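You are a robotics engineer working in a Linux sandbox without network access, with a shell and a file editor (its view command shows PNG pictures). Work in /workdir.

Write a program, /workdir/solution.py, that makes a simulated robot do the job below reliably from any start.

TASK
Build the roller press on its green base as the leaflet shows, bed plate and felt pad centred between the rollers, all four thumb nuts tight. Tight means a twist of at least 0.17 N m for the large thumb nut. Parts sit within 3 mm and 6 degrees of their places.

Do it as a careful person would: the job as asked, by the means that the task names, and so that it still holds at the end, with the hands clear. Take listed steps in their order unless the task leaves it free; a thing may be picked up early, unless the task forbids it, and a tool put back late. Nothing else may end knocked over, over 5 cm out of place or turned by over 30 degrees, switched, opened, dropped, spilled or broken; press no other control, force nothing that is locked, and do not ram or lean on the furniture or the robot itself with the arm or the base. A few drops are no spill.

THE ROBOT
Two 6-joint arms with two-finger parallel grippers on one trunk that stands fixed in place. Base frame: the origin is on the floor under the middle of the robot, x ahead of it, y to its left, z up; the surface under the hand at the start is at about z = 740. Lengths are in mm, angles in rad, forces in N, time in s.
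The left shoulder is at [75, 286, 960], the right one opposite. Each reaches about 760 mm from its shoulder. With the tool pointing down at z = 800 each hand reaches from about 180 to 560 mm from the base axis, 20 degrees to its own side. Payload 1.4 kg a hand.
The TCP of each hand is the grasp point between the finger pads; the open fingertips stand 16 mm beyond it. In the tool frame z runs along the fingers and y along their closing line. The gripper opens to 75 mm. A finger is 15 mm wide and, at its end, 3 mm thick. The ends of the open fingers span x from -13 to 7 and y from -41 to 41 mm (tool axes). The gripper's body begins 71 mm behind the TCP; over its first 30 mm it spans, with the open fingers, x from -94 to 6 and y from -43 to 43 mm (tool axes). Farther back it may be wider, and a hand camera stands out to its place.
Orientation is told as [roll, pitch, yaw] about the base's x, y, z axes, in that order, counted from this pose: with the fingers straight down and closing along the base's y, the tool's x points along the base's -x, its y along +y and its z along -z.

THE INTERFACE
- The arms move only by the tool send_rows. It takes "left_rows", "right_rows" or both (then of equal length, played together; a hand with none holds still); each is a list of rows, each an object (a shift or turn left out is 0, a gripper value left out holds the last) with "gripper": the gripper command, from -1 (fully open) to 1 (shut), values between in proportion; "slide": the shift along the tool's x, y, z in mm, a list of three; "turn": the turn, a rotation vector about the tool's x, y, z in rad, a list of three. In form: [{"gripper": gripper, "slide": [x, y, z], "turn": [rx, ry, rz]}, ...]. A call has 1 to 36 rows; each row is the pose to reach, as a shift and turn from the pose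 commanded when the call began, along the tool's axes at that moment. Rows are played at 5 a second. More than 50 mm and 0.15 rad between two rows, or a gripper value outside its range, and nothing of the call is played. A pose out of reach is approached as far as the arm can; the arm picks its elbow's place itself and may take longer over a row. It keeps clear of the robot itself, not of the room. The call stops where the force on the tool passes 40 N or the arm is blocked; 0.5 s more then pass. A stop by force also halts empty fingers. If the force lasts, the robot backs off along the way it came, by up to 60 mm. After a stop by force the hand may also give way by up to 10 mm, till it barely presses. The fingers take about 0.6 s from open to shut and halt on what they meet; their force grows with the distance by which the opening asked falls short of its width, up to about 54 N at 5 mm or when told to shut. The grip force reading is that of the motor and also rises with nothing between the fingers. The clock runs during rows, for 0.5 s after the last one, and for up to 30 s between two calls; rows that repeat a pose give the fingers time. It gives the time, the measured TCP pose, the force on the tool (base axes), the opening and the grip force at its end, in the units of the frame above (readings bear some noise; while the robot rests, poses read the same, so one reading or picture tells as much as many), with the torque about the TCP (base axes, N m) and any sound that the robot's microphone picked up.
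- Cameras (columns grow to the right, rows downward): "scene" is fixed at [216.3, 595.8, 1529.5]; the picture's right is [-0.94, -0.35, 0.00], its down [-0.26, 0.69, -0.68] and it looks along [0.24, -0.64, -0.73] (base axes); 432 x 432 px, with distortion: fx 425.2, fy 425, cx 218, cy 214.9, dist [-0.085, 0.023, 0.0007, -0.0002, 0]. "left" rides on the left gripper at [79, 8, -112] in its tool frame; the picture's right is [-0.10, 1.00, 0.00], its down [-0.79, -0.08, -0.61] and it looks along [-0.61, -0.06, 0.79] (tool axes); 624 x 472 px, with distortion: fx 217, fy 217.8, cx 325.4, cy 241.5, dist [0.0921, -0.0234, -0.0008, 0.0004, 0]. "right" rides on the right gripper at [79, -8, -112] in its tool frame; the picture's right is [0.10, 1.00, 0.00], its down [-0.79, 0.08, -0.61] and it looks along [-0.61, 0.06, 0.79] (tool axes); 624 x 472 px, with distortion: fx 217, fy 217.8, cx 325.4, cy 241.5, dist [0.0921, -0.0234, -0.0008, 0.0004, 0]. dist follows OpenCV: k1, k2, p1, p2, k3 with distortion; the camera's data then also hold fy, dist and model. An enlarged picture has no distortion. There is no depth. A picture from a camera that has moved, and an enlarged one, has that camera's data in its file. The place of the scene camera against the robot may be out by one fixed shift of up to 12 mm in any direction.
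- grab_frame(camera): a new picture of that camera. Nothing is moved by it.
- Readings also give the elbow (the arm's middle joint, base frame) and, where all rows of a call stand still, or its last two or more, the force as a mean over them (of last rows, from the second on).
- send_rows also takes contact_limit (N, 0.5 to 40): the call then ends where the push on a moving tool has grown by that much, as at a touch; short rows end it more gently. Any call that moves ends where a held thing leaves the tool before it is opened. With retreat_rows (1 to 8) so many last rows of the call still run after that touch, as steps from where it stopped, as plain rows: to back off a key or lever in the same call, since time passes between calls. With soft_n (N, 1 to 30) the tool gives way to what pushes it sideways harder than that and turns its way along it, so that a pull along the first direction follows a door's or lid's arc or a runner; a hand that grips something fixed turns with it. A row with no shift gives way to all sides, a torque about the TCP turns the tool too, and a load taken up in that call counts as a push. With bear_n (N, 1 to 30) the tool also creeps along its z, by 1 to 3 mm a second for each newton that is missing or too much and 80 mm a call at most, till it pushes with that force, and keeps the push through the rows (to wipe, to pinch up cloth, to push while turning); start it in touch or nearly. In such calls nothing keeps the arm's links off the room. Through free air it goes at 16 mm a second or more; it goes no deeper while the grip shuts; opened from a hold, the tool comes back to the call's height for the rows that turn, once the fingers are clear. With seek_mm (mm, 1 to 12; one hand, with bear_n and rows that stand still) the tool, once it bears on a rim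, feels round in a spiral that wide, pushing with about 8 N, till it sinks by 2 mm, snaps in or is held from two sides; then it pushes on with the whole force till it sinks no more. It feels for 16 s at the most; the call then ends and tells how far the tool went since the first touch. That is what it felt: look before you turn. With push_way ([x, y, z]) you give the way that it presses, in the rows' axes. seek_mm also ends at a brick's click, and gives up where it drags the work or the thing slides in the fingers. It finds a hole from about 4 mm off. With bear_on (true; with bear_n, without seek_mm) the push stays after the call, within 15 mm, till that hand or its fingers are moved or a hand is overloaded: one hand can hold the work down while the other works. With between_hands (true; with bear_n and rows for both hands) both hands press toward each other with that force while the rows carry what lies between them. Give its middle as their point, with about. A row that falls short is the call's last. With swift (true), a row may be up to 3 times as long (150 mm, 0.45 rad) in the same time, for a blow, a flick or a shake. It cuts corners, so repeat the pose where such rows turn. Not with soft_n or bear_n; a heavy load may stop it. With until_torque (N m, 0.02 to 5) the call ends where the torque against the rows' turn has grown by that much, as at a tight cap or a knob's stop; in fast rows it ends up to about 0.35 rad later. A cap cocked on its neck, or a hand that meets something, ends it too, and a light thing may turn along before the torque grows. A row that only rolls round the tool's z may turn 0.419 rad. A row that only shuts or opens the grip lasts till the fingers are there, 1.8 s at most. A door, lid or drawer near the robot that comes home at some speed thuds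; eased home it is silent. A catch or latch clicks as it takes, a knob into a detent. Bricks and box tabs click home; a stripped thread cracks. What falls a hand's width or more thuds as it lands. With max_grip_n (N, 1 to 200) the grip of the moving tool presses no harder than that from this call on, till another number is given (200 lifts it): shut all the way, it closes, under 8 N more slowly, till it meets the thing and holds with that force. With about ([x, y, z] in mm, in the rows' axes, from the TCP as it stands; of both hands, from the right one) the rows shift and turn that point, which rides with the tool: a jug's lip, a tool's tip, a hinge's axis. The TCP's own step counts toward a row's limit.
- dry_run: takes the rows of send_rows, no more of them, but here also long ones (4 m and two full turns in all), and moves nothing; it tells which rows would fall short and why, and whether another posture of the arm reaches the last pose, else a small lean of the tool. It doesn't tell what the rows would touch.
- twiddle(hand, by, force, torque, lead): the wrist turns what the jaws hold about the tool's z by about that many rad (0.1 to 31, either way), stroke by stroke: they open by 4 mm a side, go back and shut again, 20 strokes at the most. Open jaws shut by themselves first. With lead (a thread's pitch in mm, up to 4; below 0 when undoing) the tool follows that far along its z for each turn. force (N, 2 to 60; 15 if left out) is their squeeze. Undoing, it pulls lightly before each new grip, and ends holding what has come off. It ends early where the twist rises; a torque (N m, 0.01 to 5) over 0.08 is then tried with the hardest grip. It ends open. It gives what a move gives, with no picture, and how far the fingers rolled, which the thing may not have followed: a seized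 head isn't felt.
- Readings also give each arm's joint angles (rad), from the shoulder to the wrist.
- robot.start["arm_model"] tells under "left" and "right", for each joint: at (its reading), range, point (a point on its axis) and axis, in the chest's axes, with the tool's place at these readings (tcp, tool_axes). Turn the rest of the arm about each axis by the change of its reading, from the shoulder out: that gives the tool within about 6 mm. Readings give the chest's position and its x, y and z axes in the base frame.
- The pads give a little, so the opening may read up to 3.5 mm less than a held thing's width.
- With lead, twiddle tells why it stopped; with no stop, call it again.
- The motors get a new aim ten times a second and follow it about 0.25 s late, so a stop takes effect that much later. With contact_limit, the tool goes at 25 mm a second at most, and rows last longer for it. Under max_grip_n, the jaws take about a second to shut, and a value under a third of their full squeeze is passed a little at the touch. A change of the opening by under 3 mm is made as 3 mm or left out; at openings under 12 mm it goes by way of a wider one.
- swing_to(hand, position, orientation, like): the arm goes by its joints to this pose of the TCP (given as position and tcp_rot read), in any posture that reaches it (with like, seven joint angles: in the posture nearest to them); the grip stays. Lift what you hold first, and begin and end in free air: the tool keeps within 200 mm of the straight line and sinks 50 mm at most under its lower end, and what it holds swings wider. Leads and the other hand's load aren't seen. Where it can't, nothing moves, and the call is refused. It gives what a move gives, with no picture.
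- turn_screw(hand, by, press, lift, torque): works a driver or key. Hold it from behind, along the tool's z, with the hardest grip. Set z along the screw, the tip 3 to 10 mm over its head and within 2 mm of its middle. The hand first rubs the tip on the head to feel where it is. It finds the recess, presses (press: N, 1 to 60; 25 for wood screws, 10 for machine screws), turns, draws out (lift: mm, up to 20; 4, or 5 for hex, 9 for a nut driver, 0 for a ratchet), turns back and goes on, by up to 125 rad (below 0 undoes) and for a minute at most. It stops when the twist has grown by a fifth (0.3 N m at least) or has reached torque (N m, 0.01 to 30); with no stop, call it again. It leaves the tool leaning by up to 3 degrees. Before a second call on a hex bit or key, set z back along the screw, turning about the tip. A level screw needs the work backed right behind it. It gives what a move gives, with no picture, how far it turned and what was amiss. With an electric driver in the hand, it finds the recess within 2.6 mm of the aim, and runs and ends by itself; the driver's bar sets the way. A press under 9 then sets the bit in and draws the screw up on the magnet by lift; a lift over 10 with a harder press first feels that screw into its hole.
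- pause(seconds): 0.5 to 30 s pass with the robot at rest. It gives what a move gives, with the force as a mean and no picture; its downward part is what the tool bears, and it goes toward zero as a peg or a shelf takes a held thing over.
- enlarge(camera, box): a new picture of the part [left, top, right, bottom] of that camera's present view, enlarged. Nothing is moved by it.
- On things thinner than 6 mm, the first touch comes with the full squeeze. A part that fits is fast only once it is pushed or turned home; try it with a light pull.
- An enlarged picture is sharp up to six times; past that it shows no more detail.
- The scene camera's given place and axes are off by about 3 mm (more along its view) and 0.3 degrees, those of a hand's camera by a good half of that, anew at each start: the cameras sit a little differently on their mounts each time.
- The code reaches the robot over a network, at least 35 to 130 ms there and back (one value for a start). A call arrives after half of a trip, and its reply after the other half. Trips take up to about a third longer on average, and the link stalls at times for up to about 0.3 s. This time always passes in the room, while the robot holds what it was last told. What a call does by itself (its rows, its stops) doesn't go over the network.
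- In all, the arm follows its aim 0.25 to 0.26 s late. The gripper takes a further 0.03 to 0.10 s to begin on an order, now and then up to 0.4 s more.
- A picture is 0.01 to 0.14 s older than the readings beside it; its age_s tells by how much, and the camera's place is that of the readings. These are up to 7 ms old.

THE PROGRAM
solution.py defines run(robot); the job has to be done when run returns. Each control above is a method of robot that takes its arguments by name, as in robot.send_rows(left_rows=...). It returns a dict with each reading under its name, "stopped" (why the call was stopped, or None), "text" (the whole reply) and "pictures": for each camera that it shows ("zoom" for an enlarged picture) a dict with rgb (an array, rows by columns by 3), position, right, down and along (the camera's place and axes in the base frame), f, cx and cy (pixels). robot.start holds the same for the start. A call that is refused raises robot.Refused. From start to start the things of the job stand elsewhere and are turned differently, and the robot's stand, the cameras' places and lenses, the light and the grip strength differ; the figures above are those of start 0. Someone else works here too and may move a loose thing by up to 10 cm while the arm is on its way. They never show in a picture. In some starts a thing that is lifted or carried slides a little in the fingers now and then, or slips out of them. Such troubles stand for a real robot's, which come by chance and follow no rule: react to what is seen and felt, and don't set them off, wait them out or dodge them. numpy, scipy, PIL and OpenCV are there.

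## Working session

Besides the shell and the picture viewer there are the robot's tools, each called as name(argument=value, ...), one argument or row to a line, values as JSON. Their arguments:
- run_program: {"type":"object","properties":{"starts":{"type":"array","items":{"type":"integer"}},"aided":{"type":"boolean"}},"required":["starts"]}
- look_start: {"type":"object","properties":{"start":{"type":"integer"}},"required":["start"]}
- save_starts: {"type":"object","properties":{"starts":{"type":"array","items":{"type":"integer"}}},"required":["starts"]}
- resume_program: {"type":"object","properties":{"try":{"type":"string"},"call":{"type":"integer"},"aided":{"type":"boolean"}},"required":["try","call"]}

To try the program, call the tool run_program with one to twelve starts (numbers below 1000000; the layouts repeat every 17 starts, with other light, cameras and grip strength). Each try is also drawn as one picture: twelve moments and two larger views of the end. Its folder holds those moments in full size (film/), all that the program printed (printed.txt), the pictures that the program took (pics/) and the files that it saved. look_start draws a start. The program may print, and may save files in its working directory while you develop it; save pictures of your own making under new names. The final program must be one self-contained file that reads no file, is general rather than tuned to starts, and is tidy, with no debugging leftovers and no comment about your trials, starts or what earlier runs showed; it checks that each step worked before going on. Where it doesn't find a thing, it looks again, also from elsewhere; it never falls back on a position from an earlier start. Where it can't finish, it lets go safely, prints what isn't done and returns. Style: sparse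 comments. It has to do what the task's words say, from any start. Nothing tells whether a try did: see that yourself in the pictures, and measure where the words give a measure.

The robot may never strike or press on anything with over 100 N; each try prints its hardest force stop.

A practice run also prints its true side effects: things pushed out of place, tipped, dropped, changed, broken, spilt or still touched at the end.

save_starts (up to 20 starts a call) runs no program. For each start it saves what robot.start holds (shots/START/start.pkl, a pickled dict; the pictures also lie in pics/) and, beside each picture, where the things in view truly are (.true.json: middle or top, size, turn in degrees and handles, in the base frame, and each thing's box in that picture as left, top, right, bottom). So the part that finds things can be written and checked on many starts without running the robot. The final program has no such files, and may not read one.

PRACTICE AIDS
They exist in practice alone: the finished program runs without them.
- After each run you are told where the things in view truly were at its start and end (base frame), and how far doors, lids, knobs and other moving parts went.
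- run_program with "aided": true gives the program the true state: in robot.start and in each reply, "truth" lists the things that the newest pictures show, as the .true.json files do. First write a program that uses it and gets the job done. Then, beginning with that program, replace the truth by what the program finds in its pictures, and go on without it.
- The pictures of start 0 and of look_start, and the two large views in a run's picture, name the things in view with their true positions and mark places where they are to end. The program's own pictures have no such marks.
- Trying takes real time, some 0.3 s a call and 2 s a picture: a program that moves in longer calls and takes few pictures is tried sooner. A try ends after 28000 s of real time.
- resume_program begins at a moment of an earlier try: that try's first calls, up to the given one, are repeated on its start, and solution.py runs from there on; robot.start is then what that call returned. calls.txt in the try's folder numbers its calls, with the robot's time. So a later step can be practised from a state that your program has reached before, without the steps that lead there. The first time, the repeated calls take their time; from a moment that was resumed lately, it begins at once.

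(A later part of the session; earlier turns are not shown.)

```bash
cd /workdir; cat src/c_vision.py src/e_arm.py
```

```text
# ---------------------------------------------------------------- pictures

class View:
    """An undistorted picture with the place of its camera and the things that block its sight."""

    def __init__(self, picture, pose, blockers=(), wood=None):
        self.rgb, self.pose, self.blockers, self.wood = picture['rgb'], pose, list(blockers), wood
        self.f, self.centre = picture['f'], np.array([picture['cx'], picture['cy']])
        self.size = np.array(self.rgb.shape[1::-1])
        self.tone = np.sqrt(self.rgb.astype(np.float32) + 4)
        smooth = cv2.GaussianBlur(self.tone, (0, 0), 0.9)
        self.gx, self.gy = cv2.Scharr(smooth, -1, 1, 0) / 32, cv2.Scharr(smooth, -1, 0, 1) / 32
        self.noise = float(np.median(norm(self.gx[::3, ::3], axis=2))) + 0.01
        self.maps = {}

    @property
    def eye(self):
        return self.pose[:3, 3]

    def coarser(self, scale):
        if scale > 0.85:
            return self
        cx, cy = (self.centre + 0.5) * scale - 0.5
        rgb = cv2.resize(self.rgb, None, fx=scale, fy=scale, interpolation=cv2.INTER_AREA)
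        return View(dict(rgb=rgb, f=self.f * scale, cx=cx, cy=cy), self.pose, self.blockers, self.wood)

    def pixels(self, P):
        return self.centre + self.f * P[..., :2] / np.maximum(P[..., 2:], 1)

    def project(self, P):
        return self.pixels(carry(inv(self.pose), P))

    def inside(self, uv, margin=3):
        return ((uv > margin) & (uv < self.size - 1 - margin)).all(-1)

    def tints(self, rgb):
        """Redness, yellowness and brightness as against the board's wood."""
        r, g, b = np.moveaxis(np.log((rgb + 4) / (self.wood + 4)), -1, 0)
        return np.stack([r - g, g - b, g], -1)

    def colours(self, P, others=()):
        """The picture's colours at a grid of points; not a number where these are out of sight."""
        flat = P.reshape(-1, 3)
        uv = self.project(flat).astype(np.float32)
        seen = self.inside(uv, 1) & (self.rgb.max(2) > 0)[tuple(np.clip(uv.round().astype(int), 0, self.size - 1).T[::-1])]
        seen[seen] = self.free(flat[seen], others)
        rgb = cv2.remap(self.rgb.astype(np.float32), uv.reshape(P.shape[:2] + (2,)), None, cv2.INTER_LINEAR)
        return np.where(seen.reshape(P.shape[:2] + (1,)), rgb, np.nan)

    def free(self, P, others=()):
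        seen = np.ones(len(P), bool)
        for shape, T, grow in self.blockers + list(others):
            back = inv(T)
            seen &= ~shape.hides(carry(back, self.eye), carry(back, P), grow)
        return seen

    def edges(self, shape, T, others=(), spacing=5):
        """The visible edge points of a shape: own coordinates, pixels, normals in the picture, weights."""
        eye = carry(inv(T), self.eye)
        P, D = shape.outline(eye, max(1., spacing * norm(eye) / self.f))
        M = inv(self.pose) @ T
        C, D = carry(M, P), D @ M[:3, :3].T
        uv = self.pixels(C)
        t = D[:, :2] - (uv - self.centre) / self.f * D[:, 2:]
        weight = norm(t, axis=1)
        keep = np.flatnonzero((C[:, 2] > 15) & (weight > 0.15) & self.inside(uv))
        keep = keep[~shape.hides(eye, P[keep]) & self.free(carry(T, P[keep]), others)]
        t = unit(t[keep])
        return P[keep], uv[keep], np.c_[-t[:, 1], t[:, 0]], np.minimum(1, weight[keep])

    def match(self, uv, normal, spread):
        """How far along each normal the likeliest edge lies, and how clear it is."""
        reach = int(2 * spread + 1.5)
        steps = np.arange(-reach - 1, reach + 2)
        along = np.c_[normal[:, 1], -normal[:, 0]]
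        gx = gy = 0
        for side in (-1.5, 0, 1.5):
            at = ((uv + side * along)[:, None] + steps[:, None] * normal[:, None]).astype(np.float32)
            gx = gx + cv2.remap(self.gx, at, None, cv2.INTER_LINEAR) / 3
            gy = gy + cv2.remap(self.gy, at, None, cv2.INTER_LINEAR) / 3
        across, askew = (norm(gx * n[:, 0, None, None] + gy * n[:, 1, None, None], axis=2) for n in (normal, along))
        a, b, c = across[:, :-2], across[:, 1:-1], across[:, 2:]
        clear = np.maximum(b - 1.5 * askew[:, 1:-1] - self.noise, 0) * ((b >= a) & (b > c))
        clear /= clear + 4 * self.noise
        offset = steps[1:-1] + np.clip(0.5 * (a - c) / np.minimum(a - 2 * b + c, -1e-9), -1, 1)
        best = np.arange(len(uv)), (clear * np.sqrt(b) * np.exp(-0.5 * (steps[1:-1] / spread) ** 2)).argmax(1)
        return offset[best], clear[best]

    def edge_maps(self, blur):
        """Edge strength for twelve directions."""
        if blur not in self.maps:
            smooth = cv2.GaussianBlur(self.tone, (0, 0), max(0.9, 0.4 * blur))
            gx, gy = cv2.Scharr(smooth, -1, 1, 0) / 32, cv2.Scharr(smooth, -1, 0, 1) / 32
            xx, yy, xy = (cv2.transform(a * b, np.ones((1, 3))) for a, b in ((gx, gx), (gy, gy), (gx, gy)))
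            floor, maps = float(np.median(np.sqrt(xx + yy)[::3, ::3])) + 0.01, []
            for k in range(12):
                c, s = float(np.cos(k * PI / 12)), float(np.sin(k * PI / 12))
                across = np.maximum(xx * (c * c) + yy * (s * s) + xy * (2 * c * s), 0)
                e = np.maximum(np.sqrt(across) - 2 * np.sqrt(np.maximum(xx + yy - across, 0)) - floor, 0)
                maps.append(cv2.GaussianBlur(e / (e + 4 * floor), (0, 0), blur / 2))
            self.maps[blur] = np.array(maps)
        return self.maps[blur]

    def slide(self, uv, normal, reach, blur, tinted=None):
        """The shift in the picture that lays these edge points best on edges, and its score.
        tinted: points within the outline, and a map of where the colour suits them."""
        way = np.round(np.arctan2(normal[:, 1], normal[:, 0]) * 12 / PI).astype(int) % 12
        steps = np.arange(-(reach // blur), reach // blur + 1) * blur

        def cells(points):
            u, v = (np.clip(np.round(points[:, k, None] + steps).astype(int), 0, self.size[k] - 1) for k in (0, 1))
            return v[:, :, None], u[:, None, :]

        score = self.edge_maps(blur)[(way[:, None, None],) + cells(uv)].mean(0)
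        if tinted:
            score = score * (0.3 + tinted[1][cells(tinted[0])].mean(0))
        i, j = np.unravel_index(score.argmax(), score.shape)
        return score[i, j], steps[[j, i]]


class Fit:
    """The pose of a shape, fitted to the edges in some views. doubt: how far it may stray, in its own axes."""

    def __init__(self, views, shape, T, doubt=None, others=(), spreads=(8, 5, 3, 2, 1.5, 1.2), guess=None):
        first, self.score, self.count, self.info = T if guess is None else guess, 0., 0, np.eye(6) * 1e-4
        hold = np.diag(np.full(6, 1e-4) if doubt is None else 1 / np.square(doubt))
        for spread in spreads:
            seen = []
            for view in views:
                P, uv, n, w = view.edges(shape, T, others)
                if len(P) > 3:
                    offset, clear = view.match(uv, n, spread)
                    seen.append((view, P, n, (n * uv).sum(1) + offset, clear, w))
            for k in range(3 if seen else 0):
                self.info, pull, hits, total = np.zeros((6, 6)), np.zeros(6), 0, 0
                for view, P, n, goal, clear, w in seen:
                    M = inv(view.pose) @ T
                    C = carry(M, P)
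                    miss = goal - (n * view.pixels(C)).sum(1)
                    a = np.c_[n, -(n * C[:, :2]).sum(1) / C[:, 2]] * view.f / C[:, 2:] @ M[:3, :3]
                    J = np.c_[a, np.cross(P, a)]
                    trust = w * clear / (1 + (miss / (0.6 * spread * 0.8 ** k)) ** 2) ** 2
                    self.info += J.T @ (J * trust[:, None])
                    pull += J.T @ (trust * miss)
                    hits, total = hits + w @ (np.minimum(1, 2 * clear) * (np.abs(miss) < 1.2)), total + w.sum()
                self.score, self.count = hits / total, total
                T = T @ to_pose(np.linalg.solve(self.info + hold, pull + hold @ to_vector(inv(T) @ first)))
        self.pose = T


def sweep(view, shape, T, reach, roll, others=(), keep=3):
    """Poses that fit best when the camera's aim is off by up to reach (px) and roll."""
    P, uv, n, _ = view.edges(shape, T, others, 9)
    if len(P) < 12:
        return []
    middle, found = carry(T, P.mean(0)), []
    sight, distance = unit(middle - view.eye), norm(middle - view.eye)
    span = norm(uv - uv.mean(0), axis=1).max()
    blur = int(np.clip(reach / 14, 2, 7))
    step = 1.5 * blur / span
    for angle in np.arange(-int(roll / step), int(roll / step) + 1) * step:
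        for scale in (1 - step, 1, 1 + step) if roll > 0.05 else (1,):
            about = shift(*(view.eye + sight * distance * scale)) @ to_pose(np.r_[0, 0, 0, angle * sight])
            U = about @ shift(*-middle) @ T
            moved = view.project(carry(U, P))
            score, d = view.slide(moved, n, int(reach), blur)
            a, b = (unit(view.pose[:3, :3] @ np.r_[moved.mean(0) + e - view.centre, view.f]) for e in (0, d))
            found.append((score, shift(*view.eye) @ to_pose(np.r_[0, 0, 0, np.cross(a, b)]) @ shift(*-view.eye) @ U))
    return [U for _, U in sorted(found, key=lambda f: -f[0])[:keep]]


def search(view, shape, poses, reach, others=(), keep=3, core=None, suits=None):
    """The best of these poses, each shifted level by up to reach (mm) to where it fits the picture."""
    found = []
    for T in poses:
        P, uv, n, _ = view.edges(shape, T, others, 7)
        if len(P) >= 8:
            middle = carry(T, P.mean(0))
            pixels = reach * view.f / norm(middle - view.eye)
            tinted = None if core is None else (view.project(carry(T, core)), suits)
            score, d = view.slide(uv, n, int(pixels), int(np.clip(pixels / 10, 2, 5)), tinted)
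            ray = view.pose[:3, :3] @ np.r_[view.project(middle) + d - view.centre, view.f]
            found.append((score, shift(*(view.eye + ray * (middle - view.eye)[Z] / ray[Z] - middle)) @ T))
    return [U for _, U in sorted(found, key=lambda f: -f[0])[:keep]]


# ---------------------------------------------------------------- the arms

# Faults of an arm: joint offsets, sag, play, the camera's seat and the foot's seat.
FAULTS = np.array([[0] * 6, [0, .6e-3, .8e-3, 5e-3, 11e-3, 0], [-3e-3, -1.2e-3, -.5e-3, -.5e-3, -1.5e-3, -1.1e-3],
                   [0] * 6, [0, 0, 0, 0, -.013, 0]])
FAULT_DOUBT = np.array([[.06] * 6, [1e-5, 1e-3, 1e-3, 3e-3, 5e-3, 1e-5], [1e-3] * 6,
                        [2, 2, 2, .005, .005, .005], [3, 3, 10, .008, .008, .002]])


LAG, BIAS = np.array([5, 20, 15, 12, 13.5, 10]) / 1000, np.array([0, 0, -2, -2, 0, 0]) / 1000
RNG = np.random.default_rng(0)
STICKING = np.array([3, 3, 3, 2, 2, 2]) / 1000
STIFFNESS = np.array([80, 80, 80, 11, 11, 10.])
SHELF = Shape().box([-200, -435, 765], [168, 435, 868])
OWN_POINTS = np.vstack([np.linspace(a, b, 4) for y in (62, -62) for a, b in (
    ((0, 0.65 * y, 15), (-94, y, -60)), ((0, 0.65 * y, 15), (7, y, -60)), ((7, 0.7 * y, -92), (-94, 0.7 * y, -92)),
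    ((20, 0, -124), (98, 0.2 * y, -108)), ((20, 0, -124), (98, 0.2 * y, -134)))])


def picture_pose(picture):
    u, _, v = np.linalg.svd(np.array([picture[k] for k in ('right', 'down', 'along')]).T)
    return frame(u @ v, picture['position'])


def enlarged(robot, camera, pose, points=None, margin=8, most=6):
    """A picture that holds these points."""
    lens = robot.start['pictures'][camera]
    size = np.array(lens['rgb'].shape[1::-1])
    middle, half = size / 2, size / 2
    if points is not None:
        C = carry(inv(pose), points)
        xy = C[:, :2] / np.maximum(C[:, 2:], 10)
        r2 = np.minimum((xy * xy).sum(1, keepdims=True), 3)
        bent = xy * (1 + lens['dist'][0] * r2 + lens['dist'][1] * r2 * r2)
        uv = np.clip(bent * lens['f'] + [lens['cx'], lens['cy']], 0, size)
        half = size / 2 * np.clip(((np.ptp(uv, axis=0) + 2 * margin) / size).max(), 1 / most, 1)
        middle = np.clip((uv.min(0) + uv.max(0)) / 2, half, size - half)
    return robot.enlarge(camera=camera, box=np.r_[middle - half, middle + half].round().astype(int).tolist())['pictures']['zoom']


def scene_view(robot, points=None):
    picture = enlarged(robot, 'scene', picture_pose(robot.start['pictures']['scene']), points)
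    return View(picture, picture_pose(picture))


class Arm:
    def __init__(self, robot, name):
        self.robot, self.name, self.side = robot, name, 1 if name == 'left' else -1
        points = np.array(robot.start['arm_model'][name]['point']) + robot.start['chest position']
        self.foot = shift(points[0, X], points[0, Y], points[1, Z])
        self.faults, self.way, self.aim = FAULTS.copy(), np.zeros(6), None
        self.load, self.unsure, self.held, self.pinch, self.wood = 0., True, None, 0., None
        self.note(robot.start)
        self.mount = inv(self.read_pose()) @ picture_pose(robot.start['pictures'][name])
        self.aim = self.q

    def get(self, key):
        return self.reply[f'{self.name}_{key}']

    def read_pose(self):
        return frame(Rotation.from_euler('xyz', self.get('tcp_rot')).as_matrix(), self.get('position')) @ DOWN

    def note(self, reply):
        self.reply = reply
        self.q, self.width = joints(inv(self.foot) @ self.read_pose()), self.get('gripper_width')
        if self.aim is not None:
            self.way = np.tanh((self.aim - self.q) / 0.003)

    def tool(self, q=None, way=None, faults=None):
        """Where the tool truly is at these readings."""
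        q, way = (self.q, self.way) if q is None else (q, 0 if way is None else way)
        f = self.faults if faults is None else faults
        true = q + f[..., 0, :] + f[..., 1, :] * own_weight(q) + f[..., 2, :] * way
        return self.foot @ to_pose(f[..., 4, :]) @ chain(true)[6]

    def camera(self, q=None, way=None, faults=None):
        f = self.faults if faults is None else faults
        return self.tool(q, way, f) @ to_pose(f[..., 3, :]) @ self.mount

    def solve(self, T, sag=True):
        """The readings at which the tool truly has this pose."""
        q = joints(inv(self.foot @ to_pose(self.faults[4])) @ T)
        stretched = q[..., 2] < 0.26
        q = q - self.faults[0] - (self.faults[1] * own_weight(q) if sag else 0)
        q[..., 2] = np.where(stretched, 0, q[..., 2])
        return q

    def parked(self):
        return self.solve(shift(270, 440 * self.side, 1010) @ turn(Z, 0.5 * self.side) @ turn(Y, -0.3) @ DOWN)

    def room(self, q):
        """How far these postures stay from the robot's own shelf and upper arm."""
        F = chain(q)
        P = carry(F[6], OWN_POINTS)
        upper = carry(inv(F[1]), P)
        upper[..., Z] -= np.clip(upper[..., Z], -70, 264)
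        return np.minimum(SHELF.distance(P + self.foot[:3, 3]), norm(upper, axis=-1) - 45).min(-1)

    def allows(self, q, margin=0.05):
        ok = slack(q) > margin
        ok[ok] = self.room(q[ok]) > 100 * margin
        return ok

    def play(self, aims, grip=None, **options):
        return perform({self: aims}, grip, **options)

    def swing(self, q):
        T = self.foot @ chain(q)[6]
        reply = self.robot.swing_to(hand=self.name, position=T[:3, 3].tolist(),
                                    orientation=Rotation.from_matrix((T @ DOWN)[:3, :3]).as_euler('xyz').tolist())
        self.aim, self.unsure = q, False
        self.note(reply)

    def droop(self, q):
        """What the aims must have beyond the readings to carry the load."""
        F, at = chain(q), self.held.pose[:3, 3] if self.held else np.zeros(3)
        return BIAS + 9.81e-3 * self.load * jacobian(F, carry(F[6], at))[..., Z, :] / STIFFNESS

    def glide(self, path, step=38, hold=2, lead=True, **options):
        """Follows a path of readings, starting and ending gently; the aims lead by the joints' friction."""
        path = np.vstack([self.q, path])
        path = path[:1 + max(1, np.argmin(np.r_[slack(path[1:]) > 0, False]))].clip(LOW, HIGH)
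        fine = np.vstack([np.linspace(a, b, 9)[:-1] for a, b in zip(path, path[1:])] + [path[-1]])
        T = chain(fine)[6]
        d = to_vector(inv(T[:-1]) @ T[1:])
        run = np.r_[0, np.cumsum(np.maximum(norm(d[:, :3], axis=1), norm(d[:, 3:], axis=1) * 290) / step + 1e-9)]
        n = int(np.ceil(run[-1] + 1.2))
        pace = np.minimum(1, np.minimum(0.5 + 0.5 * np.arange(n), 0.3 + 0.4 * np.arange(n)[::-1]))
        while pace.sum() < run[-1]:
            pace = np.insert(pace, n // 2, 1)
        at = np.cumsum(pace) / pace.sum() * run[-1]
        aims, last, way = [], self.q, np.zeros(6)
        for q in np.array([np.interp(at, run, c) for c in fine.T]).T:
            moves = np.abs(q - last) > 0.0015
            way, last = np.where(moves, np.sign(q - last), way), np.where(moves, q, last)
            aims.append(q + lead * LAG * way + self.droop(q))
        return self.play(aims + [aims[-1]] * hold, **options)

    def line(self, T, start=None, **options):
        start = self.tool() if start is None else start
        return self.glide(self.solve(between(start, T, np.linspace(0, 1, 5)[1:])), **options)

    def ease(self):
        """Aims at which no joint is about to move."""
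        return self.q + self.droop(self.q)

    def grip(self, opening, **options):
        """Eases the arm, then moves the fingers."""
        self.play([self.ease()] * 3, opening, grip_row=1, **options)

    def nudge(self, change):
        """Moves some joints by small angles and leaves the others at ease."""
        way, strain = np.sign(change), self.aim - self.ease()
        lag = np.where(way * strain > 0.5 * LAG, np.minimum(np.abs(strain), 2 * LAG), LAG)
        return self.play([self.ease() + change + way * lag] * 2)

    def align(self, goal, point, slop, tries=6):
        """Brings the tool to a pose in small steps. slop: what may remain, at a point of the tool, in the room's axes."""
        subsets = np.array(list(itertools.product((0, 1), repeat=6)))
        for k in range(tries + 1):
            T = self.tool()
            miss = np.r_[carry(goal, point) - carry(T, point), to_vector(goal @ inv(T))[3:]] / slop
            note('      align', (miss * slop * [1, 1, 1, 1000, 1000, 1000]).round(1), '%.1f' % norm(miss), ((self.aim - self.ease()) * 1000).round())
            if norm(miss) < 1.4 or k == tries:
                return norm(miss)
            J = jacobian(chain(self.q + self.faults[0]), carry(inv(self.foot) @ T, point)) / np.array(slop)[:, None]
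            A = J * subsets[:, None]
            steps = (np.linalg.pinv(A, 1e-6) @ miss) * subsets
            steps = np.where(np.abs(steps) < 0.0015, 0, steps)
            left = ((miss - steps @ J.T) ** 2).sum(1) + (steps != 0) @ ((J * STICKING) ** 2).sum(0)
            left[~steps.any(1)] = NEVER
            note('         step', (steps[left.argmin()] * 1000).round(1))
            self.nudge(steps[left.argmin()])

    def route(self, goal, bench, width=None):
        """A path of readings to the goal that keeps the hand and what it holds well clear."""
        ends, width = np.array([self.q, goal]), max(self.width, width or 0)

        def gaps(T):
            gap = bench.clearance(T, width)
            if self.held:
                P = carry(T @ self.held.pose, self.held.kind.cloud[::4, :3])
                gap = np.min([gap, (P[..., Z] - bench.ground(P)).min(1)]
                             + [t.kind.shape.distance(carry(inv(t.pose), P)).min(1) for t in bench.things
                                if norm(P[:, 0] - t.pose[:3, 3], axis=1).min() < t.kind.radius + 2 * self.held.kind.radius + 30], 0)
            return gap

        least = gaps(self.tool(ends)) - 2
        for k in range(120):
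            lift = RNG.uniform(0, min(0.7, 0.06 * k), (2, 1))
            vias = ends + lift * ([0, -0.8, -0.2, 0.5, 0, 0] + RNG.normal(0, 0.35, (2, 6)))
            vias = np.clip(vias + RNG.uniform(0, 0.4, (2, 1)) * (ends[::-1] - ends), LOW + 0.06, HIGH - 0.06)
            path = np.vstack([ends[0], vias, ends[1]])
            q = np.vstack([np.linspace(a, b, int(np.abs(b - a).max() / 0.05) + 2) for a, b in zip(path, path[1:])])
            T = self.tool(q)
            away = norm(T[:, None, :3, 3] - T[[0, -1], :3, 3], axis=2)
            if self.allows(q[1:], 0.01).all() and (gaps(T) >= np.minimum(26, (least + 0.25 * away).min(1))).all():
                return path[1:]
        raise Trouble(f'no free way for the {self.name} arm')

    def look(self, points=None, margin=8, detail=9.):
        """A view that holds these points, with no more than so many pixels to the millimetre."""
        lens, pose = self.robot.start['pictures'][self.name], self.camera()
        most = 1 if points is None else np.clip(detail * norm(points.mean(0) - pose[:3, 3]) / lens['f'], 1, 6)
        picture = enlarged(self.robot, self.name, pose, points, margin, most)
        self.q = joints(inv(self.foot) @ picture_pose(picture) @ inv(self.mount))
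        return View(picture, self.camera(), [(hand_shape(self.width), self.tool(), 1.5)], self.wood)

    def vantages(self, points, bench, distance):
        """Postures in which the camera has a free sight of some points, the nearest and steepest first."""
        n, middle = 6000, points.mean(0)
        spot = turn(Y, RNG.uniform(-.35, .35, n)) @ turn(X, RNG.uniform(.4, .6, n))
        lean = RNG.uniform(0, 0.7, n)
        eye = (shift(*middle) @ turn(Z, RNG.uniform(-PI, PI, n)) @ turn(Y, lean) @ shift(0, 0, distance * RNG.uniform(.9, 1.1, n))
               @ turn(X, PI) @ turn(Z, RNG.uniform(-PI, PI, n)))
        T = eye @ inv(spot) @ inv(self.mount)
        q = self.solve(T)
        good = np.flatnonzero(self.allows(q, 0.15) & (T[:, Z, Z] < -0.4) & (q[:, 2] > 0.9))
        good = good[np.argsort(2 * lean[good] + np.abs(q[good] - self.q).max(1))][:150]
        good = good[bench.clearance(T[good], 75) > 28]
        hidden = hand_shape(75).hides(self.mount[:3, 3], carry(inv(T[good]), points).reshape(-1, 3), 4)
        hidden = hidden.reshape(-1, len(points))
        for thing in bench.things:
            if 0 < thing.kind.shape.distance(carry(inv(thing.pose), middle)) < 90:
                own = carry(inv(thing.pose), points)
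                for row, place in zip(hidden, carry(inv(thing.pose), eye[good, :3, 3])):
                    row |= thing.kind.shape.hides(place, own)
        return q[good[np.argsort(hidden.sum(1), kind='stable')]]


def perform(aims, grip=None, grip_row=0, **options):
    """Sends the arms' joint aims as rows. Gives the reason if they were not all played."""
    path = np.array([np.vstack([arm.aim, q]) for arm, q in aims.items()])
    T = chain(path)[6]
    d = to_vector(inv(T[:, :-1]) @ T[:, 1:])
    size = np.maximum(norm(d[..., :3], axis=2) / 47, norm(d[..., 3:], axis=2) / 0.142).max(0)
    parts = (size / (3 if options.get('swift') else 1) + 1).astype(int)
    aims = {arm: np.vstack([np.linspace(a, b, n + 1)[1:] for a, b, n in zip(q, q[1:], parts)])
            for arm, q in zip(aims, path)}
    for i in range(0, parts.sum(), 36):
        for arm, q in aims.items():
            rows = [{'slide': v[:3].tolist(), 'turn': v[3:].tolist()}
                    for v in to_vector(inv(chain(arm.aim)[6]) @ chain(q[i:i + 36])[6])]
            if grip is not None and i == 0:
                rows[parts[:grip_row].sum()]['gripper'] = float(np.clip(1 - grip / 37.5, -1, 1))
            options[arm.name + '_rows'] = rows
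        reply = arm.robot.send_rows(**options)
        short = any('out of reach' in key for key in reply)
        reason = reply['stopped'] or short and 'a pose was out of reach'
        for arm, q in aims.items():
            arm.aim = q[i + len(rows) - 1]
            arm.note(reply)
            if reason:
                note('  STOPPED', reason, short and reply['text'][:300])
                arm.aim, arm.unsure = arm.q, arm.unsure or short
            if arm.held and (arm.width < arm.pinch - 4 or 'left the tool' in str(reason)):
                arm.pinch = 0.
                raise Trouble(f'the {arm.held.kind.name} slipped out of the fingers')
        if reason:
            return reason


def calibrate(arms, base, sights):
    """Fits the arms' faults and the base's place to the sights of the base. Gives the base's pose."""
    def misses(z):
        place = base @ shift(10 * z[:, 0], 10 * z[:, 1], 0) @ turn(Z, 0.05 * z[:, 2])
        out = [z]
        for k, arm in enumerate(arms):
            mine = [s[1:] for s in sights if s[0] is arm]
            if mine:
                q, way, seen, weight = (np.array(c) for c in zip(*mine))
                faults = FAULTS + FAULT_DOUBT * z[:, None, 3 + 30 * k:33 + 30 * k].reshape(-1, 1, 5, 6)
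                e = to_vector(inv(arm.camera(q, way, faults) @ seen) @ place[:, None])
                out.append((weight @ e[..., None]).reshape(len(z), -1))
        return np.hstack(out), place[0]

    z = np.concatenate([np.zeros(3)] + [((arm.faults - FAULTS) / FAULT_DOUBT).ravel() for arm in arms])
    for k in range(7):
        r, place = misses(np.vstack([z, z + 1e-4 * np.eye(len(z))]))
        J, trust = (r[1:] - r[0]).T / 1e-4, np.ones(r.shape[1])
        if k > 2:
            trust[len(z):] = np.repeat(1 / (1 + (r[0, len(z):].reshape(-1, 6) ** 2).sum(1) / 40), 6)
        z = z - np.linalg.solve(J.T @ (J * trust[:, None]), J.T @ (trust * r[0]))
    for k, arm in enumerate(arms):
        arm.faults = FAULTS + FAULT_DOUBT * z[3 + 30 * k:33 + 30 * k].reshape(5, 6)
    return place, norm(r[0, len(z):].reshape(-1, 6), axis=1)


def sight(arm, view, fit):
    spread = inv(fit.info + 1e-4 * np.eye(6)) + np.diag(np.square([.25, .25, .25, .0012, .0012, .0012]))
    return arm, arm.q, arm.way, inv(view.pose) @ fit.pose, np.linalg.cholesky(inv(spread)).T


def calibration_poses(arm, base, count):
    """Postures that show the base and tell most about the arm's faults, in the order of a short tour."""
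    rng, n = np.random.default_rng(0), 12000
    spot = turn(Y, rng.uniform(-.35, .35, n)) @ turn(X, rng.uniform(.5, .62, n))
    eye = (turn(Z, rng.uniform(-PI, PI, n)) @ turn(Y, rng.uniform(.15, .95, n)) @ shift(0, 0, rng.uniform(230, 340, n))
           @ turn(X, PI) @ turn(Z, rng.uniform(-PI, PI, n)))
    T = shift(*carry(base, [0, 0, 50])) @ eye @ inv(spot) @ inv(arm.mount)
    q, corners = arm.solve(T), carry(T, HAND_CORNERS)
    q = q[arm.allows(q, 0.15) & (corners[..., Z].min(1) > BOARD + 170) & (corners[..., X].min(1) > 170)
          & (arm.side * corners[..., Y].min(1) > -130) & (T[:, 2, 2] < -0.5) & (q[:, 2] > 1.15)][:300]
    nudged = FAULTS + FAULT_DOUBT * np.vstack([np.zeros(30), 1e-3 * np.eye(30)]).reshape(-1, 1, 5, 6)
    C = arm.camera(q, 0, nudged)
    J = np.moveaxis(to_vector(inv(base) @ C[1:] @ inv(C[0]) @ base) / 1e-3 / [.4, .4, .4, .002, .002, .002], 0, -1)
    info, tour = np.eye(30), [arm.q]
    for _ in range(count):
        gain = np.linalg.slogdet(np.eye(6) + J @ inv(info) @ np.swapaxes(J, 1, 2))[1]
        best = (gain - 0.6 * np.abs(q - tour[-1]).max(1)).argmax()
        info = info + J[best].T @ J[best]
        tour.append(q[best])
        q, J = np.delete(q, best, 0), np.delete(J, best, 0)
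    return tour[1:]


BASE_CORNERS = np.array([(x, y, 0) for x in (-105, 105) for y in (-58, 58)] + [(x, y, STUD_TOP) for x, y in STUDS])
```

```bash
cd /workdir; cat src/f_planner.py src/g_finding.py
```

```text
# ---------------------------------------------------------------- planning

NEVER, HOVER, RELAY, STROKE_STEP = 1e6, 45., 4., PI / 24
GOOD = {PLATE: 8, FELT: 9, RED: 8}


def strain(arm, T):
    """What it costs an arm to work with the tool at these poses."""
    q = arm.solve(T, sag=False)
    free = slack(q)
    return np.where(free > 0.08, 10 * np.maximum(1.1 - q[..., 2], 0) ** 2 + 5 * np.maximum(0.25 - free, 0)
                    + 1.5 * (1 + T[..., Z, Z]), NEVER)


def rises(kind, seat):
    """Heights above its seat that a part passes on its way down over the studs."""
    return np.linspace(0, STUD_TOP + 8 - seat[Z, 3] + kind.half[Z], 5)


def pads(T):
    return carry(T, [-2, 0, 10])


def pinch_cost(gap):
    return np.where(gap > 1.5, np.maximum(8 - gap, 0) ** 2 / 12, NEVER)


class Stop:
    """A pose in which a part is taken or left, with the cost for each arm, twin of the part and grasp.
    With skews, the fingers may also close askew and so turn the part their way."""

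    def __init__(self, arms, bench, part, pose, heights=(0, HOVER), drop=None, extra=0., skews=(0.,)):
        self.arms, self.bench, self.part, self.pose, self.drop = arms, bench, part, pose, drop
        self.heights, kind = np.union1d(heights, [8]), part.kind
        R = pose @ kind.twins
        self.twins, self.grasps = np.tile(np.nonzero(R[:, Z, :3] @ kind.grasps[:, :3, Z].T < -0.45), len(skews))
        self.skews = np.repeat(skews, len(self.twins) // len(skews))
        self.tools = R[self.twins] @ kind.grasps[self.grasps]
        self.tools = spun(self.tools, self.skews, pads(self.tools))
        self.widths = kind.widths[self.grasps]
        self.costs = np.array([np.maximum(strain(arm, self.tools), strain(arm, raised(self.tools, heights[-1]))) for arm in arms])
        self.costs += extra + (self.skews != 0) + 0.15 * self.widths * np.abs(self.skews)
        for width in np.unique(kind.widths):
            some = (self.costs.min(0) < NEVER) & (self.widths == width)
            self.costs[:, some] += pinch_cost(bench.headroom(self.tools[some], width + 6))
        self.openings = np.zeros(len(self.tools))

    def best(self):
        table = np.full((len(self.arms), len(self.part.kind.grasps)), NEVER)
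        for row, cost in zip(table, self.costs):
            np.minimum.at(row, self.grasps, cost)
        return table.ravel()

    def choose(self, a, grasp):
        return np.where(self.grasps == grasp, self.costs[a], 2 * NEVER).argmin()

    def check(self, rest):
        """Adds what a close look shows to the choices that promise most, given what the rest of the way costs."""
        total = (self.costs + rest.reshape(len(self.arms), -1)[:, self.grasps]).min(0) + NEVER * (self.openings > 0)
        batch, kind = np.argsort(total)[:min(40, np.sum(total < total.min() + 2))], self.part.kind
        others, own = [t for t in self.bench.things if t is not self.part], [Thing(kind, self.pose)]
        for width, skew in set(zip(self.widths[batch], self.skews[batch])):
            some = batch[(self.widths[batch] == width) & (self.skews[batch] == skew)]
            T = shift(0, 0, self.heights)[:, None] @ self.tools[some]

            def gap(opening, things):
                return clearance(T.reshape(-1, 4, 4), opening, things, 8).reshape(T.shape[:2]).min(0)

            if self.drop is None:
                openings = np.minimum(width + np.array([24, 11]) + 30 * abs(skew), 75)
                costs = np.array([risk + pinch_cost(gap(w, others))
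                                  + NEVER * ((gap(w, own) < 1) | (self.bench.headroom(T[0], w) < 6.5))
                                  for w, risk in zip(openings, (0, 0.7))])
            else:
                openings, shut = np.minimum(width + np.array([14, 6]), 75), gap(width, others)
                costs = np.array([risk + pinch_cost(np.minimum(gap(w, others) + 2, shut)) for w, risk in zip(openings, (0, 0.3))])
            if skew:
                U = spun(self.pose, skew, pads(T[0]))
                costs += NEVER * (np.min([t.gap(kind, U, 3) for t in others], 0) < 3)
                costs += NEVER * (self.bench.sunk(kind, U) > max(self.bench.sunk(kind, self.pose), 0) + 2)
            self.openings[some] = openings[costs.argmin(0)]
            for cost, arm in zip(self.costs, self.arms):
                cost[some] += costs.min(0) + NEVER * ~arm.allows(arm.solve(T, sag=False)).all(0)


def cheapest(start, goals, relays, risks):
    """The cheapest chain of up to four moves, each as (arm, stop, choice, next stop, choice), and its cost."""
    stops, first = [start] + goals + relays, 1 + len(goals)
    table, risks = np.array([s.best() for s in stops]), np.tile(risks, len(start.arms))
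    while True:
        togo, levels = np.r_[NEVER, np.zeros(len(goals)), np.full(len(relays), NEVER)], []
        for _ in range(4 if relays else 1):
            leave = table + togo[:, None]
            total = table + leave.min(0) + risks
            levels.append((total.argmin(1), leave.argmin(0), leave.min(0)))
            togo = np.r_[NEVER, np.zeros(len(goals)), total.min(1)[first:] + RELAY]
        cost, at, moves, sure = total[0].min(), 0, [], True
        if cost >= NEVER:
            return NEVER, []
        for choice, target, onward in levels[::-1]:
            a, grasp = divmod(choice[at], len(start.part.kind.grasps))
            move, to = [start.arms[a]], target[choice[at]]
            for k, rest in ((at, onward + risks), (to, table[at] + risks)):
                move += [stops[k], stops[k].choose(a, grasp)]
                if not stops[k].openings[move[-1]]:
                    stops[k].check(rest)
                    table[k], sure = stops[k].best(), False
            moves.append(move)
            at = to
            if at < first:
                break
        if sure:
            return cost, moves


def free_spots(bench, part, count=14):
    """Places on the board with the most room round them, spread over the arms' common reach."""
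    P = np.array([(x, y, BOARD + 5) for x in range(250, 520, 15) for y in range(-360, 361, 15)], float)
    room = np.min([bench.inward(P) + 25] + [t.kind.shape.distance(carry(inv(t.pose), P)) for t in bench.things if t is not part], 0)
    worth = np.where(room > min(part.kind.radius, 45) + 14, np.minimum(room, part.kind.radius + 45) - 0.05 * np.abs(P[:, Y])
                     - 0.05 * np.abs(P[:, X] - 370), -NEVER)
    spots = []
    while len(spots) < count and worth.max() > -NEVER:
        spots.append(P[worth.argmax()] - [0, 0, 5])
        worth[norm(P[:, :2] - spots[-1][:2], axis=1) < 55] = -NEVER
    return spots


def resting_stops(arms, bench, part, rests):
    kind, stops = part.kind, []
    for spot, rest in itertools.product(free_spots(bench, part), rests):
        for yaw in np.arange(6) * PI / 6 if kind not in (SPACER, NUT) else [0]:
            pose = shift(*spot) @ turn(Z, yaw) @ rest
            gap = min(t.gap(kind, pose, 3) for t in bench.things if t is not part)
            if gap > 12 and bench.inward(carry(pose, kind.corners)).min() > 6:
                stops.append(Stop(arms, bench, part, pose, extra=1.0 * (rest[Z, 3] > 22)))
    return stops


def seat_stops(arms, bench, part, base, seat):
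    kind = part.kind
    return [Stop(arms, bench, part, raised(base @ seat, drop), rises(kind, raised(seat, drop)), drop, 0.25 * drop * (kind is not NUT))
            for drop in ((THREAD,) if kind is NUT else (0, 3, 6, 10))]


def plan(arms, bench, part, goals, relayed):
    """Moves that bring a part to one of the goals, straight or by way of other places."""
    kind, relays, skews = part.kind, [], [0.]
    if relayed:
        rests = kind.rests[:1] if part.pose[Z, Z] > 0.9 or kind not in (BLACK, BRASS, RED) else kind.rests
        relays = resting_stops(arms, bench, part, rests)
        skews = [0.] + [s * a for s in (1, -1) for a in {PLATE: (.15, .26), FELT: (.15, .26)}.get(kind, (.25, .5))
                        if kind not in (SPACER, NUT, DRIVE, PLAIN)]
    return cheapest(Stop(arms, bench, part, part.pose, skews=skews), goals, relays, kind.risks)


def site(arms, bench, base):
    """Where the base is best to work on, of the places that it can be slid to."""
    def reach(B):
        studs = carry(B, [(x, y, 0) for x, y in STUDS])
        return np.min([norm(studs[:, :2] - arm.foot[:2, 3], axis=1) for arm in arms], 0).max()

    places = [(max(reach(shift(x, y) @ base.pose), 470) + 0.05 * np.hypot(x, y), x, y)
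              for x in range(0, -121, -6) for y in range(-40, 41, 10)]
    for _, x, y in sorted(places):
        way = shift(*np.outer((x, y), (.25, .5, .75, 1))) @ base.pose
        corners = carry(way[-1], BASE.corners)
        gaps = [Thing(BASE, B).gap(t.kind, t.pose, 3) - min(9, base.gap(t.kind, t.pose, 3) - 1)
                for B in way for t in bench.things if t is not base]
        if min(gaps) > 0 and bench.inward(corners).min() > 0:
            return way[-1] if reach(base.pose) > max(reach(way[-1]) + 20, 515) else None


def wall_grip(arm, bench, base, goal):
    """How an arm takes the base's wall on its side, in the base's frame."""
    side = arm.side * np.sign(base.pose[Y, X])
    G = np.array([shift(72 * side, 0, 45) @ turn(Z, yaw) @ turn(Y, pitch) @ DOWN @ shift(0, 0, -12)
                  for yaw in (PI / 2, -PI / 2) for pitch in np.radians(np.arange(-45, 46, 5))])
    cost = sum(strain(arm, raised(B @ G, h)) for B in (base.pose, goal) for h in (0, 80))
    cost += pinch_cost(np.min([bench.clearance(raised(base.pose @ G, h), 28) for h in (0, 20, 50)], 0))
    return G[cost.argmin()] if cost.min() < NEVER else None


def strokes(arms, bench, nut):
    """The widest swing round a nut that an arm can make: the arm and its tool poses, clockwise."""
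    angles, best = np.arange(0, 4 * PI, STROKE_STEP), (0., None, None)
    others = [t for t in bench.things if t is not nut]
    for arm, tilt in itertools.product(arms, np.radians([0, 8, 16, 24, 32, 40])):
        G = shift(0, 0, -2.5 + 4 * np.sin(tilt)) @ turn(Y, -tilt) @ DOWN @ shift(5 * np.tan(tilt), 0, -FINGER[0, 0])
        T = shift(*nut.pose[:3, 3]) @ turn(Z, -angles) @ G
        q = arm.solve(T)
        ok = arm.allows(q, 0.1) & (q[:, 2] > 0.75)
        ok[ok] = (clearance(T[ok], 40, others, 8) > 2) & arm.allows(arm.solve(raised(T[ok], 35)))
        runs = np.split(np.arange(len(T)), np.flatnonzero(~(ok[1:] & ok[:-1]) | (np.abs(np.diff(q, axis=0)).max(1) > 0.5)) + 1)
        run = max(runs, key=len)
        run = run[max(0, len(run) - 28) // 2:][:28]
        worth = (angles[run[-1]] - angles[run[0]]) * (1 - 0.6 * tilt) * min(1, q[run, 2].min())
        if worth > best[0]:
            best = worth, arm, T[run]
    return best[1:]


# ---------------------------------------------------------------- finding things

LIKELY, SURE = 0.4, 0.6


def grid(z, step):
    """Points all over the part of the table that the arms can reach."""
    x, y = np.meshgrid(np.arange(170, 760, step), np.arange(-560, 700, step), indexing='ij')
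    return np.stack([x, y, np.full(x.shape, z)], -1).astype(float)


def box_corners(middle, half):
    return np.asarray(middle) + np.array(list(itertools.product((1, -1), repeat=3))) * half


def spot_base(look):
    """Finds the base by its green; look gives a view that holds some points."""
    P = grid(BOARD + 20, 5)
    rgb = look(None).colours(P) + 8
    green = np.log(rgb[..., 1] / rgb[..., 0])
    green = np.nan_to_num(np.clip(green - np.nanpercentile(green, 75) - 0.15, 0, 0.3))
    middle = P.reshape(-1, 3)[cv2.GaussianBlur(green, (0, 0), 9).argmax()]
    view = look(box_corners(middle + [0, 0, 30], [150, 150, 60]))
    poses = shift(middle[X], middle[Y], BOARD) @ turn(Z, np.arange(30) * PI / 30)
    fits = [Fit([view], BASE.shape, T, [30, 30, 15, .05, .05, .2]) for T in search(view, BASE.shape, poses, 50, keep=5)]
    fit = max(fits, key=lambda f: f.score, default=None)
    if fit and fit.score > 0.5:
        show(view, BASE, fit, (), 'spot')
        return shift(*fit.pose[:2, 3], BOARD) @ turn(Z, heading(fit.pose))


def wood_colour(views, base):
    ring = carry(base, [(x, y, 0) for x in range(-130, 131, 6) for y in range(-82, 83, 6) if abs(x) > 115 or abs(y) > 68])
    return np.nanmedian(np.hstack([v.colours(ring[None], [(BASE.shape, base, 2)]) for v in views])[0], 0)


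def wood_votes(view, base):
    """For each point of the table: how much this view says that the board is there, and how much it says at all."""
    P = grid(BOARD, 3)
    wooden = likeness(view.tints(view.colours(P, [(BASE.shape, base, 3)])), np.array(WOOD))
    weight = np.isfinite(wooden) * ((view.eye[Z] - BOARD) * 300 / ((P - view.eye) ** 2).sum(-1)) ** 3
    return np.array([np.nan_to_num(wooden) * weight, weight])


def board_outline(votes):
    lead = cv2.resize(votes[0] / (votes[1] + 1e-9), None, fx=3, fy=3)
    mask = cv2.morphologyEx((cv2.GaussianBlur(lead, (0, 0), 3) > 0.45).astype(np.uint8), cv2.MORPH_OPEN, np.ones((25, 25)))
    largest = max(cv2.findContours(mask, cv2.RETR_EXTERNAL, cv2.CHAIN_APPROX_SIMPLE)[0], key=cv2.contourArea)
    a, b, c, _ = cv2.boxPoints(cv2.minAreaRect(largest))[:, ::-1] + grid(0, 3)[0, 0, :2] - 1
    return shift(*(a + c) / 2, BOARD) @ turn(Z, np.arctan2(*(b - a)[::-1])), np.array([norm(b - a), norm(c - b)]) / 2


def blobs(view, bench):
    """Patches that are neither board nor table nor a known thing, as their points and tints."""
    P = grid(BOARD + 3, 3)
    tints = view.tints(view.colours(P, [(t.kind.shape, t.pose, 5) for t in bench.things]))
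    inward, seen = bench.inward(P), np.isfinite(tints[..., 2])
    on, off = (norm(tints[..., :2] - back, axis=2) / width for back, width in (((0, 0), 0.12), ((-.19, -.26), 0.075)))
    light = np.clip(np.nan_to_num(tints[..., 2], nan=-0.2) * 50 + 200, 0, 255).astype(np.uint8)
    contrast = np.abs(light - cv2.medianBlur(light, 21).astype(float)) / 14
    odd = np.where(inward > 0, np.maximum(on, contrast * (inward > 8)), np.maximum(off, contrast * (inward < -8))) > 1
    odd &= seen & (inward > -70) & (norm(P[..., :2] - view.eye[:2], axis=2) < 0.8 * (view.eye[Z] - BOARD))
    odd &= bench.inward(P + [36, 0, 0]) > np.where(P[..., X] < bench.board[X, 3] - bench.half.min(), 0, -NEVER)
    count, labels = cv2.connectedComponents((cv2.GaussianBlur(odd.astype(np.float32), (0, 0), 1.5) > 0.55).astype(np.uint8))
    found = sorted((labels == k for k in range(1, count)), key=lambda m: -m.sum())
    return [(P[m], tints[m]) for m in found if m.sum() >= 6]


def lying_ways(kind, spot, bench):
    """Poses in which a part may lie at a spot: flat, or leaning on the board's edge."""
    inward, flat, leaning = bench.inward(spot), [], []
    uphill = unit(np.array([bench.inward(spot + e) - bench.inward(spot - e) for e in AXES]))
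    for rest in kind.rests:
        alike = np.sum((rest @ kind.twins)[:, Z, :3] @ rest[Z, :3] > 0.999)
        radius = norm(carry(rest, kind.corners)[:, :2], axis=1).max()
        count = int(2 * PI / alike * radius / 5.5) + 1
        turned = turn(Z, np.arange(count) * 2 * PI / alike / count) @ rest
        levels = [BOARD + 6 * (kind in PROPPED)] * int(inward > -25) + [TABLE] * int(inward < 25)
        flat += [shift(*spot[:2], z) @ T for z in levels for T in turned]
        for lean in (0.15, 0.3, 0.45) if abs(inward) < radius + 15 and rest[Z, 3] < 20 else ():
            for T in to_pose(np.r_[0, 0, 0, lean * np.cross(uphill, AXES[Z])]) @ turned:
                P = carry(T, kind.corners)
                if 7 < np.ptp(P @ uphill) * np.sin(lean) < 26:
                    leaning.append(shift(*spot[:2], TABLE - P[:, Z].min()) @ T)
    return flat, leaning


def judge(view, kind, T, others):
    """How well edges on all sides and colour bear out a pose, from 0 to 1, and the edges found less those missed."""
    _, uv, n, w = view.edges(kind.shape, T, others)
    tints = view.tints(view.colours(carry(T, kind.core)[None], others)[0])
    seen = np.isfinite(tints[:, 0])
    if seen.mean() < 0.6 or len(uv) < 12:
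        return 0., 0.
    offset, clear = view.match(uv, n, 1.2)
    hit = np.minimum(1, 2 * clear) * (np.abs(offset) < 1.2)
    r = np.linalg.svd(uv - uv.mean(0), full_matrices=False)[0] * np.sqrt(len(uv))
    J = np.c_[n, n[:, :1] * r, n[:, 1:] * r]
    found, possible = (J.T @ (J * k[:, None]) / w.sum() + 0.01 * np.eye(6) for k in (w * hit, w))
    weakest = np.linalg.eigvals(np.linalg.solve(possible, found)).real.min()
    colour = min(1, likeness(tints[seen], kind.colour).mean() / 0.35)
    return (0.7 * w @ hit / w.sum() + 0.3 * weakest) * colour, w @ (hit - 0.4) * colour


def settle(view, thing, others, reach=0.):
    """Fits a thing that lies flat, or one that leans, from a rough pose."""
    kind, T, up = thing.kind, thing.pose, np.abs(thing.pose[Z, :3])
    height = 8 if kind in PROPPED else 1 if thing.flat else 6
    doubt = np.r_[20 - (20 - height) * up, 0.015 + 0.2 * np.maximum(up, 0.7 * (not thing.flat))]
    turned = spun(T, np.linspace(-6, 6, 9) / max(kind.radius, 30))
    starts = [T] + (search(view, kind.shape, turned, reach, others, 3) if reach else [])
    return max((Fit([view], kind.shape, U, doubt, others, (5, 3, 2, 1.5, 1.2), T) for U in starts), key=lambda f: f.score)


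def recognise(view, kind, spot, reach, bench, others):
    """The best fit of a part near a spot: its rating, the weight of its edges and the thing."""
    view = view.coarser(kind.detail * norm(spot - view.eye) / view.f)
    suits, found = likeness(view.tints(cv2.blur(view.rgb.astype(np.float32), (3, 3))), kind.colour), []
    for flat, poses in zip((True, False), lying_ways(kind, spot, bench)):
        fits = [settle(view, Thing(kind, T, flat), others) for T in search(view, kind.shape, poses, reach, others, 6, kind.core, suits)]
        for fit in sorted(fits, key=lambda f: -f.score)[:2]:
            T = settle(view, Thing(kind, fit.pose, flat), others, 4).pose
            sides = [(*judge(view, kind, U, others), U) for U in [T, T @ turn(X, PI)][:1 + (kind in (BLACK, BRASS))]]
            rating, weight, T = max(sides, key=lambda s: s[1] + 2 * s[2][Z, Z])
            aloft, ends = -bench.sunk(kind, T), carry(T, 0.9 * kind.corners)
            propped = flat and kind in PROPPED
            unlikely = not flat or abs(T[Z, X]) > 0.9 and kind is not SPACER or abs(T[Z, Z]) < 0.5 and kind is NUT
            rating -= 0.05 * (unlikely + max(-3 - aloft, aloft - 3 - 10 * propped, 0))
            if not (view.inside(view.project(ends)) & view.free(ends)).all():
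                rating = min(rating, LIKELY + 0.08)
            found.append((rating, weight / kind.detail, Thing(kind, T, flat)))
    return max(found, key=lambda f: f[0], default=(0., 0., None))


def scan(wide, look, bench, wanted, hints, blind=None):
    """Adds to the bench the wanted parts that a view shows, and to the hints those that are in doubt.
    look gives a close view of some points; blind is a place to try even if nothing stands out there."""
    tried, earlier = [], list(hints)
    while wanted:
        kinds = [k for k in KINDS if k in wanted]
        spots = [(P.mean(0), 2 * norm(P - P.mean(0), axis=1).max() + 8, tints) for P, tints in blobs(wide, bench)]
        spots = [(p, size, [k for k in kinds if k.half.max() < size < 4 * k.half.max() + 100
                            and likeness(tints, k.colour).sum() * 9 > 0.1 * np.sort(2 * k.half)[::2].prod()])
                 for p, size, tints in spots] + [(blind, 300, kinds)] * (blind is not None)
        for spot, size, kinds in spots:
            if kinds and all(norm(spot - p) > 8 for p in tried):
                tried.append(spot)
                spot = spot + (wide.eye - spot) * 12 / (wide.eye - spot)[Z]
                reaches = [np.clip(size / 2 - k.half.max(), 8, 45) + 14 for k in kinds]
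                view = look(box_corners(spot, [max(k.radius + r for k, r in zip(kinds, reaches))] * 2 + [10]))
                found = [recognise(view, k, spot, r, bench, blockers(view, bench.things)) for k, r in zip(kinds, reaches)]
                rating, _, thing = max(found, key=lambda f: (f[0] > LIKELY) * f[1] + f[0])
                note('    blob', spot[:2].round(), round(size), [k.name[:7] for k in kinds], '%.2f' % rating, thing and thing.kind.name)
                if rating > LIKELY:
                    rating += 0.1 * sum(t.kind is thing.kind and norm((t.pose - thing.pose)[:3, 3]) < 5 for _, t in earlier)
                if rating >= SURE:
                    thing.rating = rating
                    bench.things.append(thing)
                    wanted.remove(thing.kind)
                    break
                if rating > LIKELY:
                    hints.append((rating, thing))
        else:
            break


def blockers(view, things):
    return [(t.kind.shape, t.pose, 0.5) for t in things
            if view.inside(view.project(t.pose[:3, 3]), -1.5 * t.kind.radius * view.f / norm(t.pose[:3, 3] - view.eye))]
```

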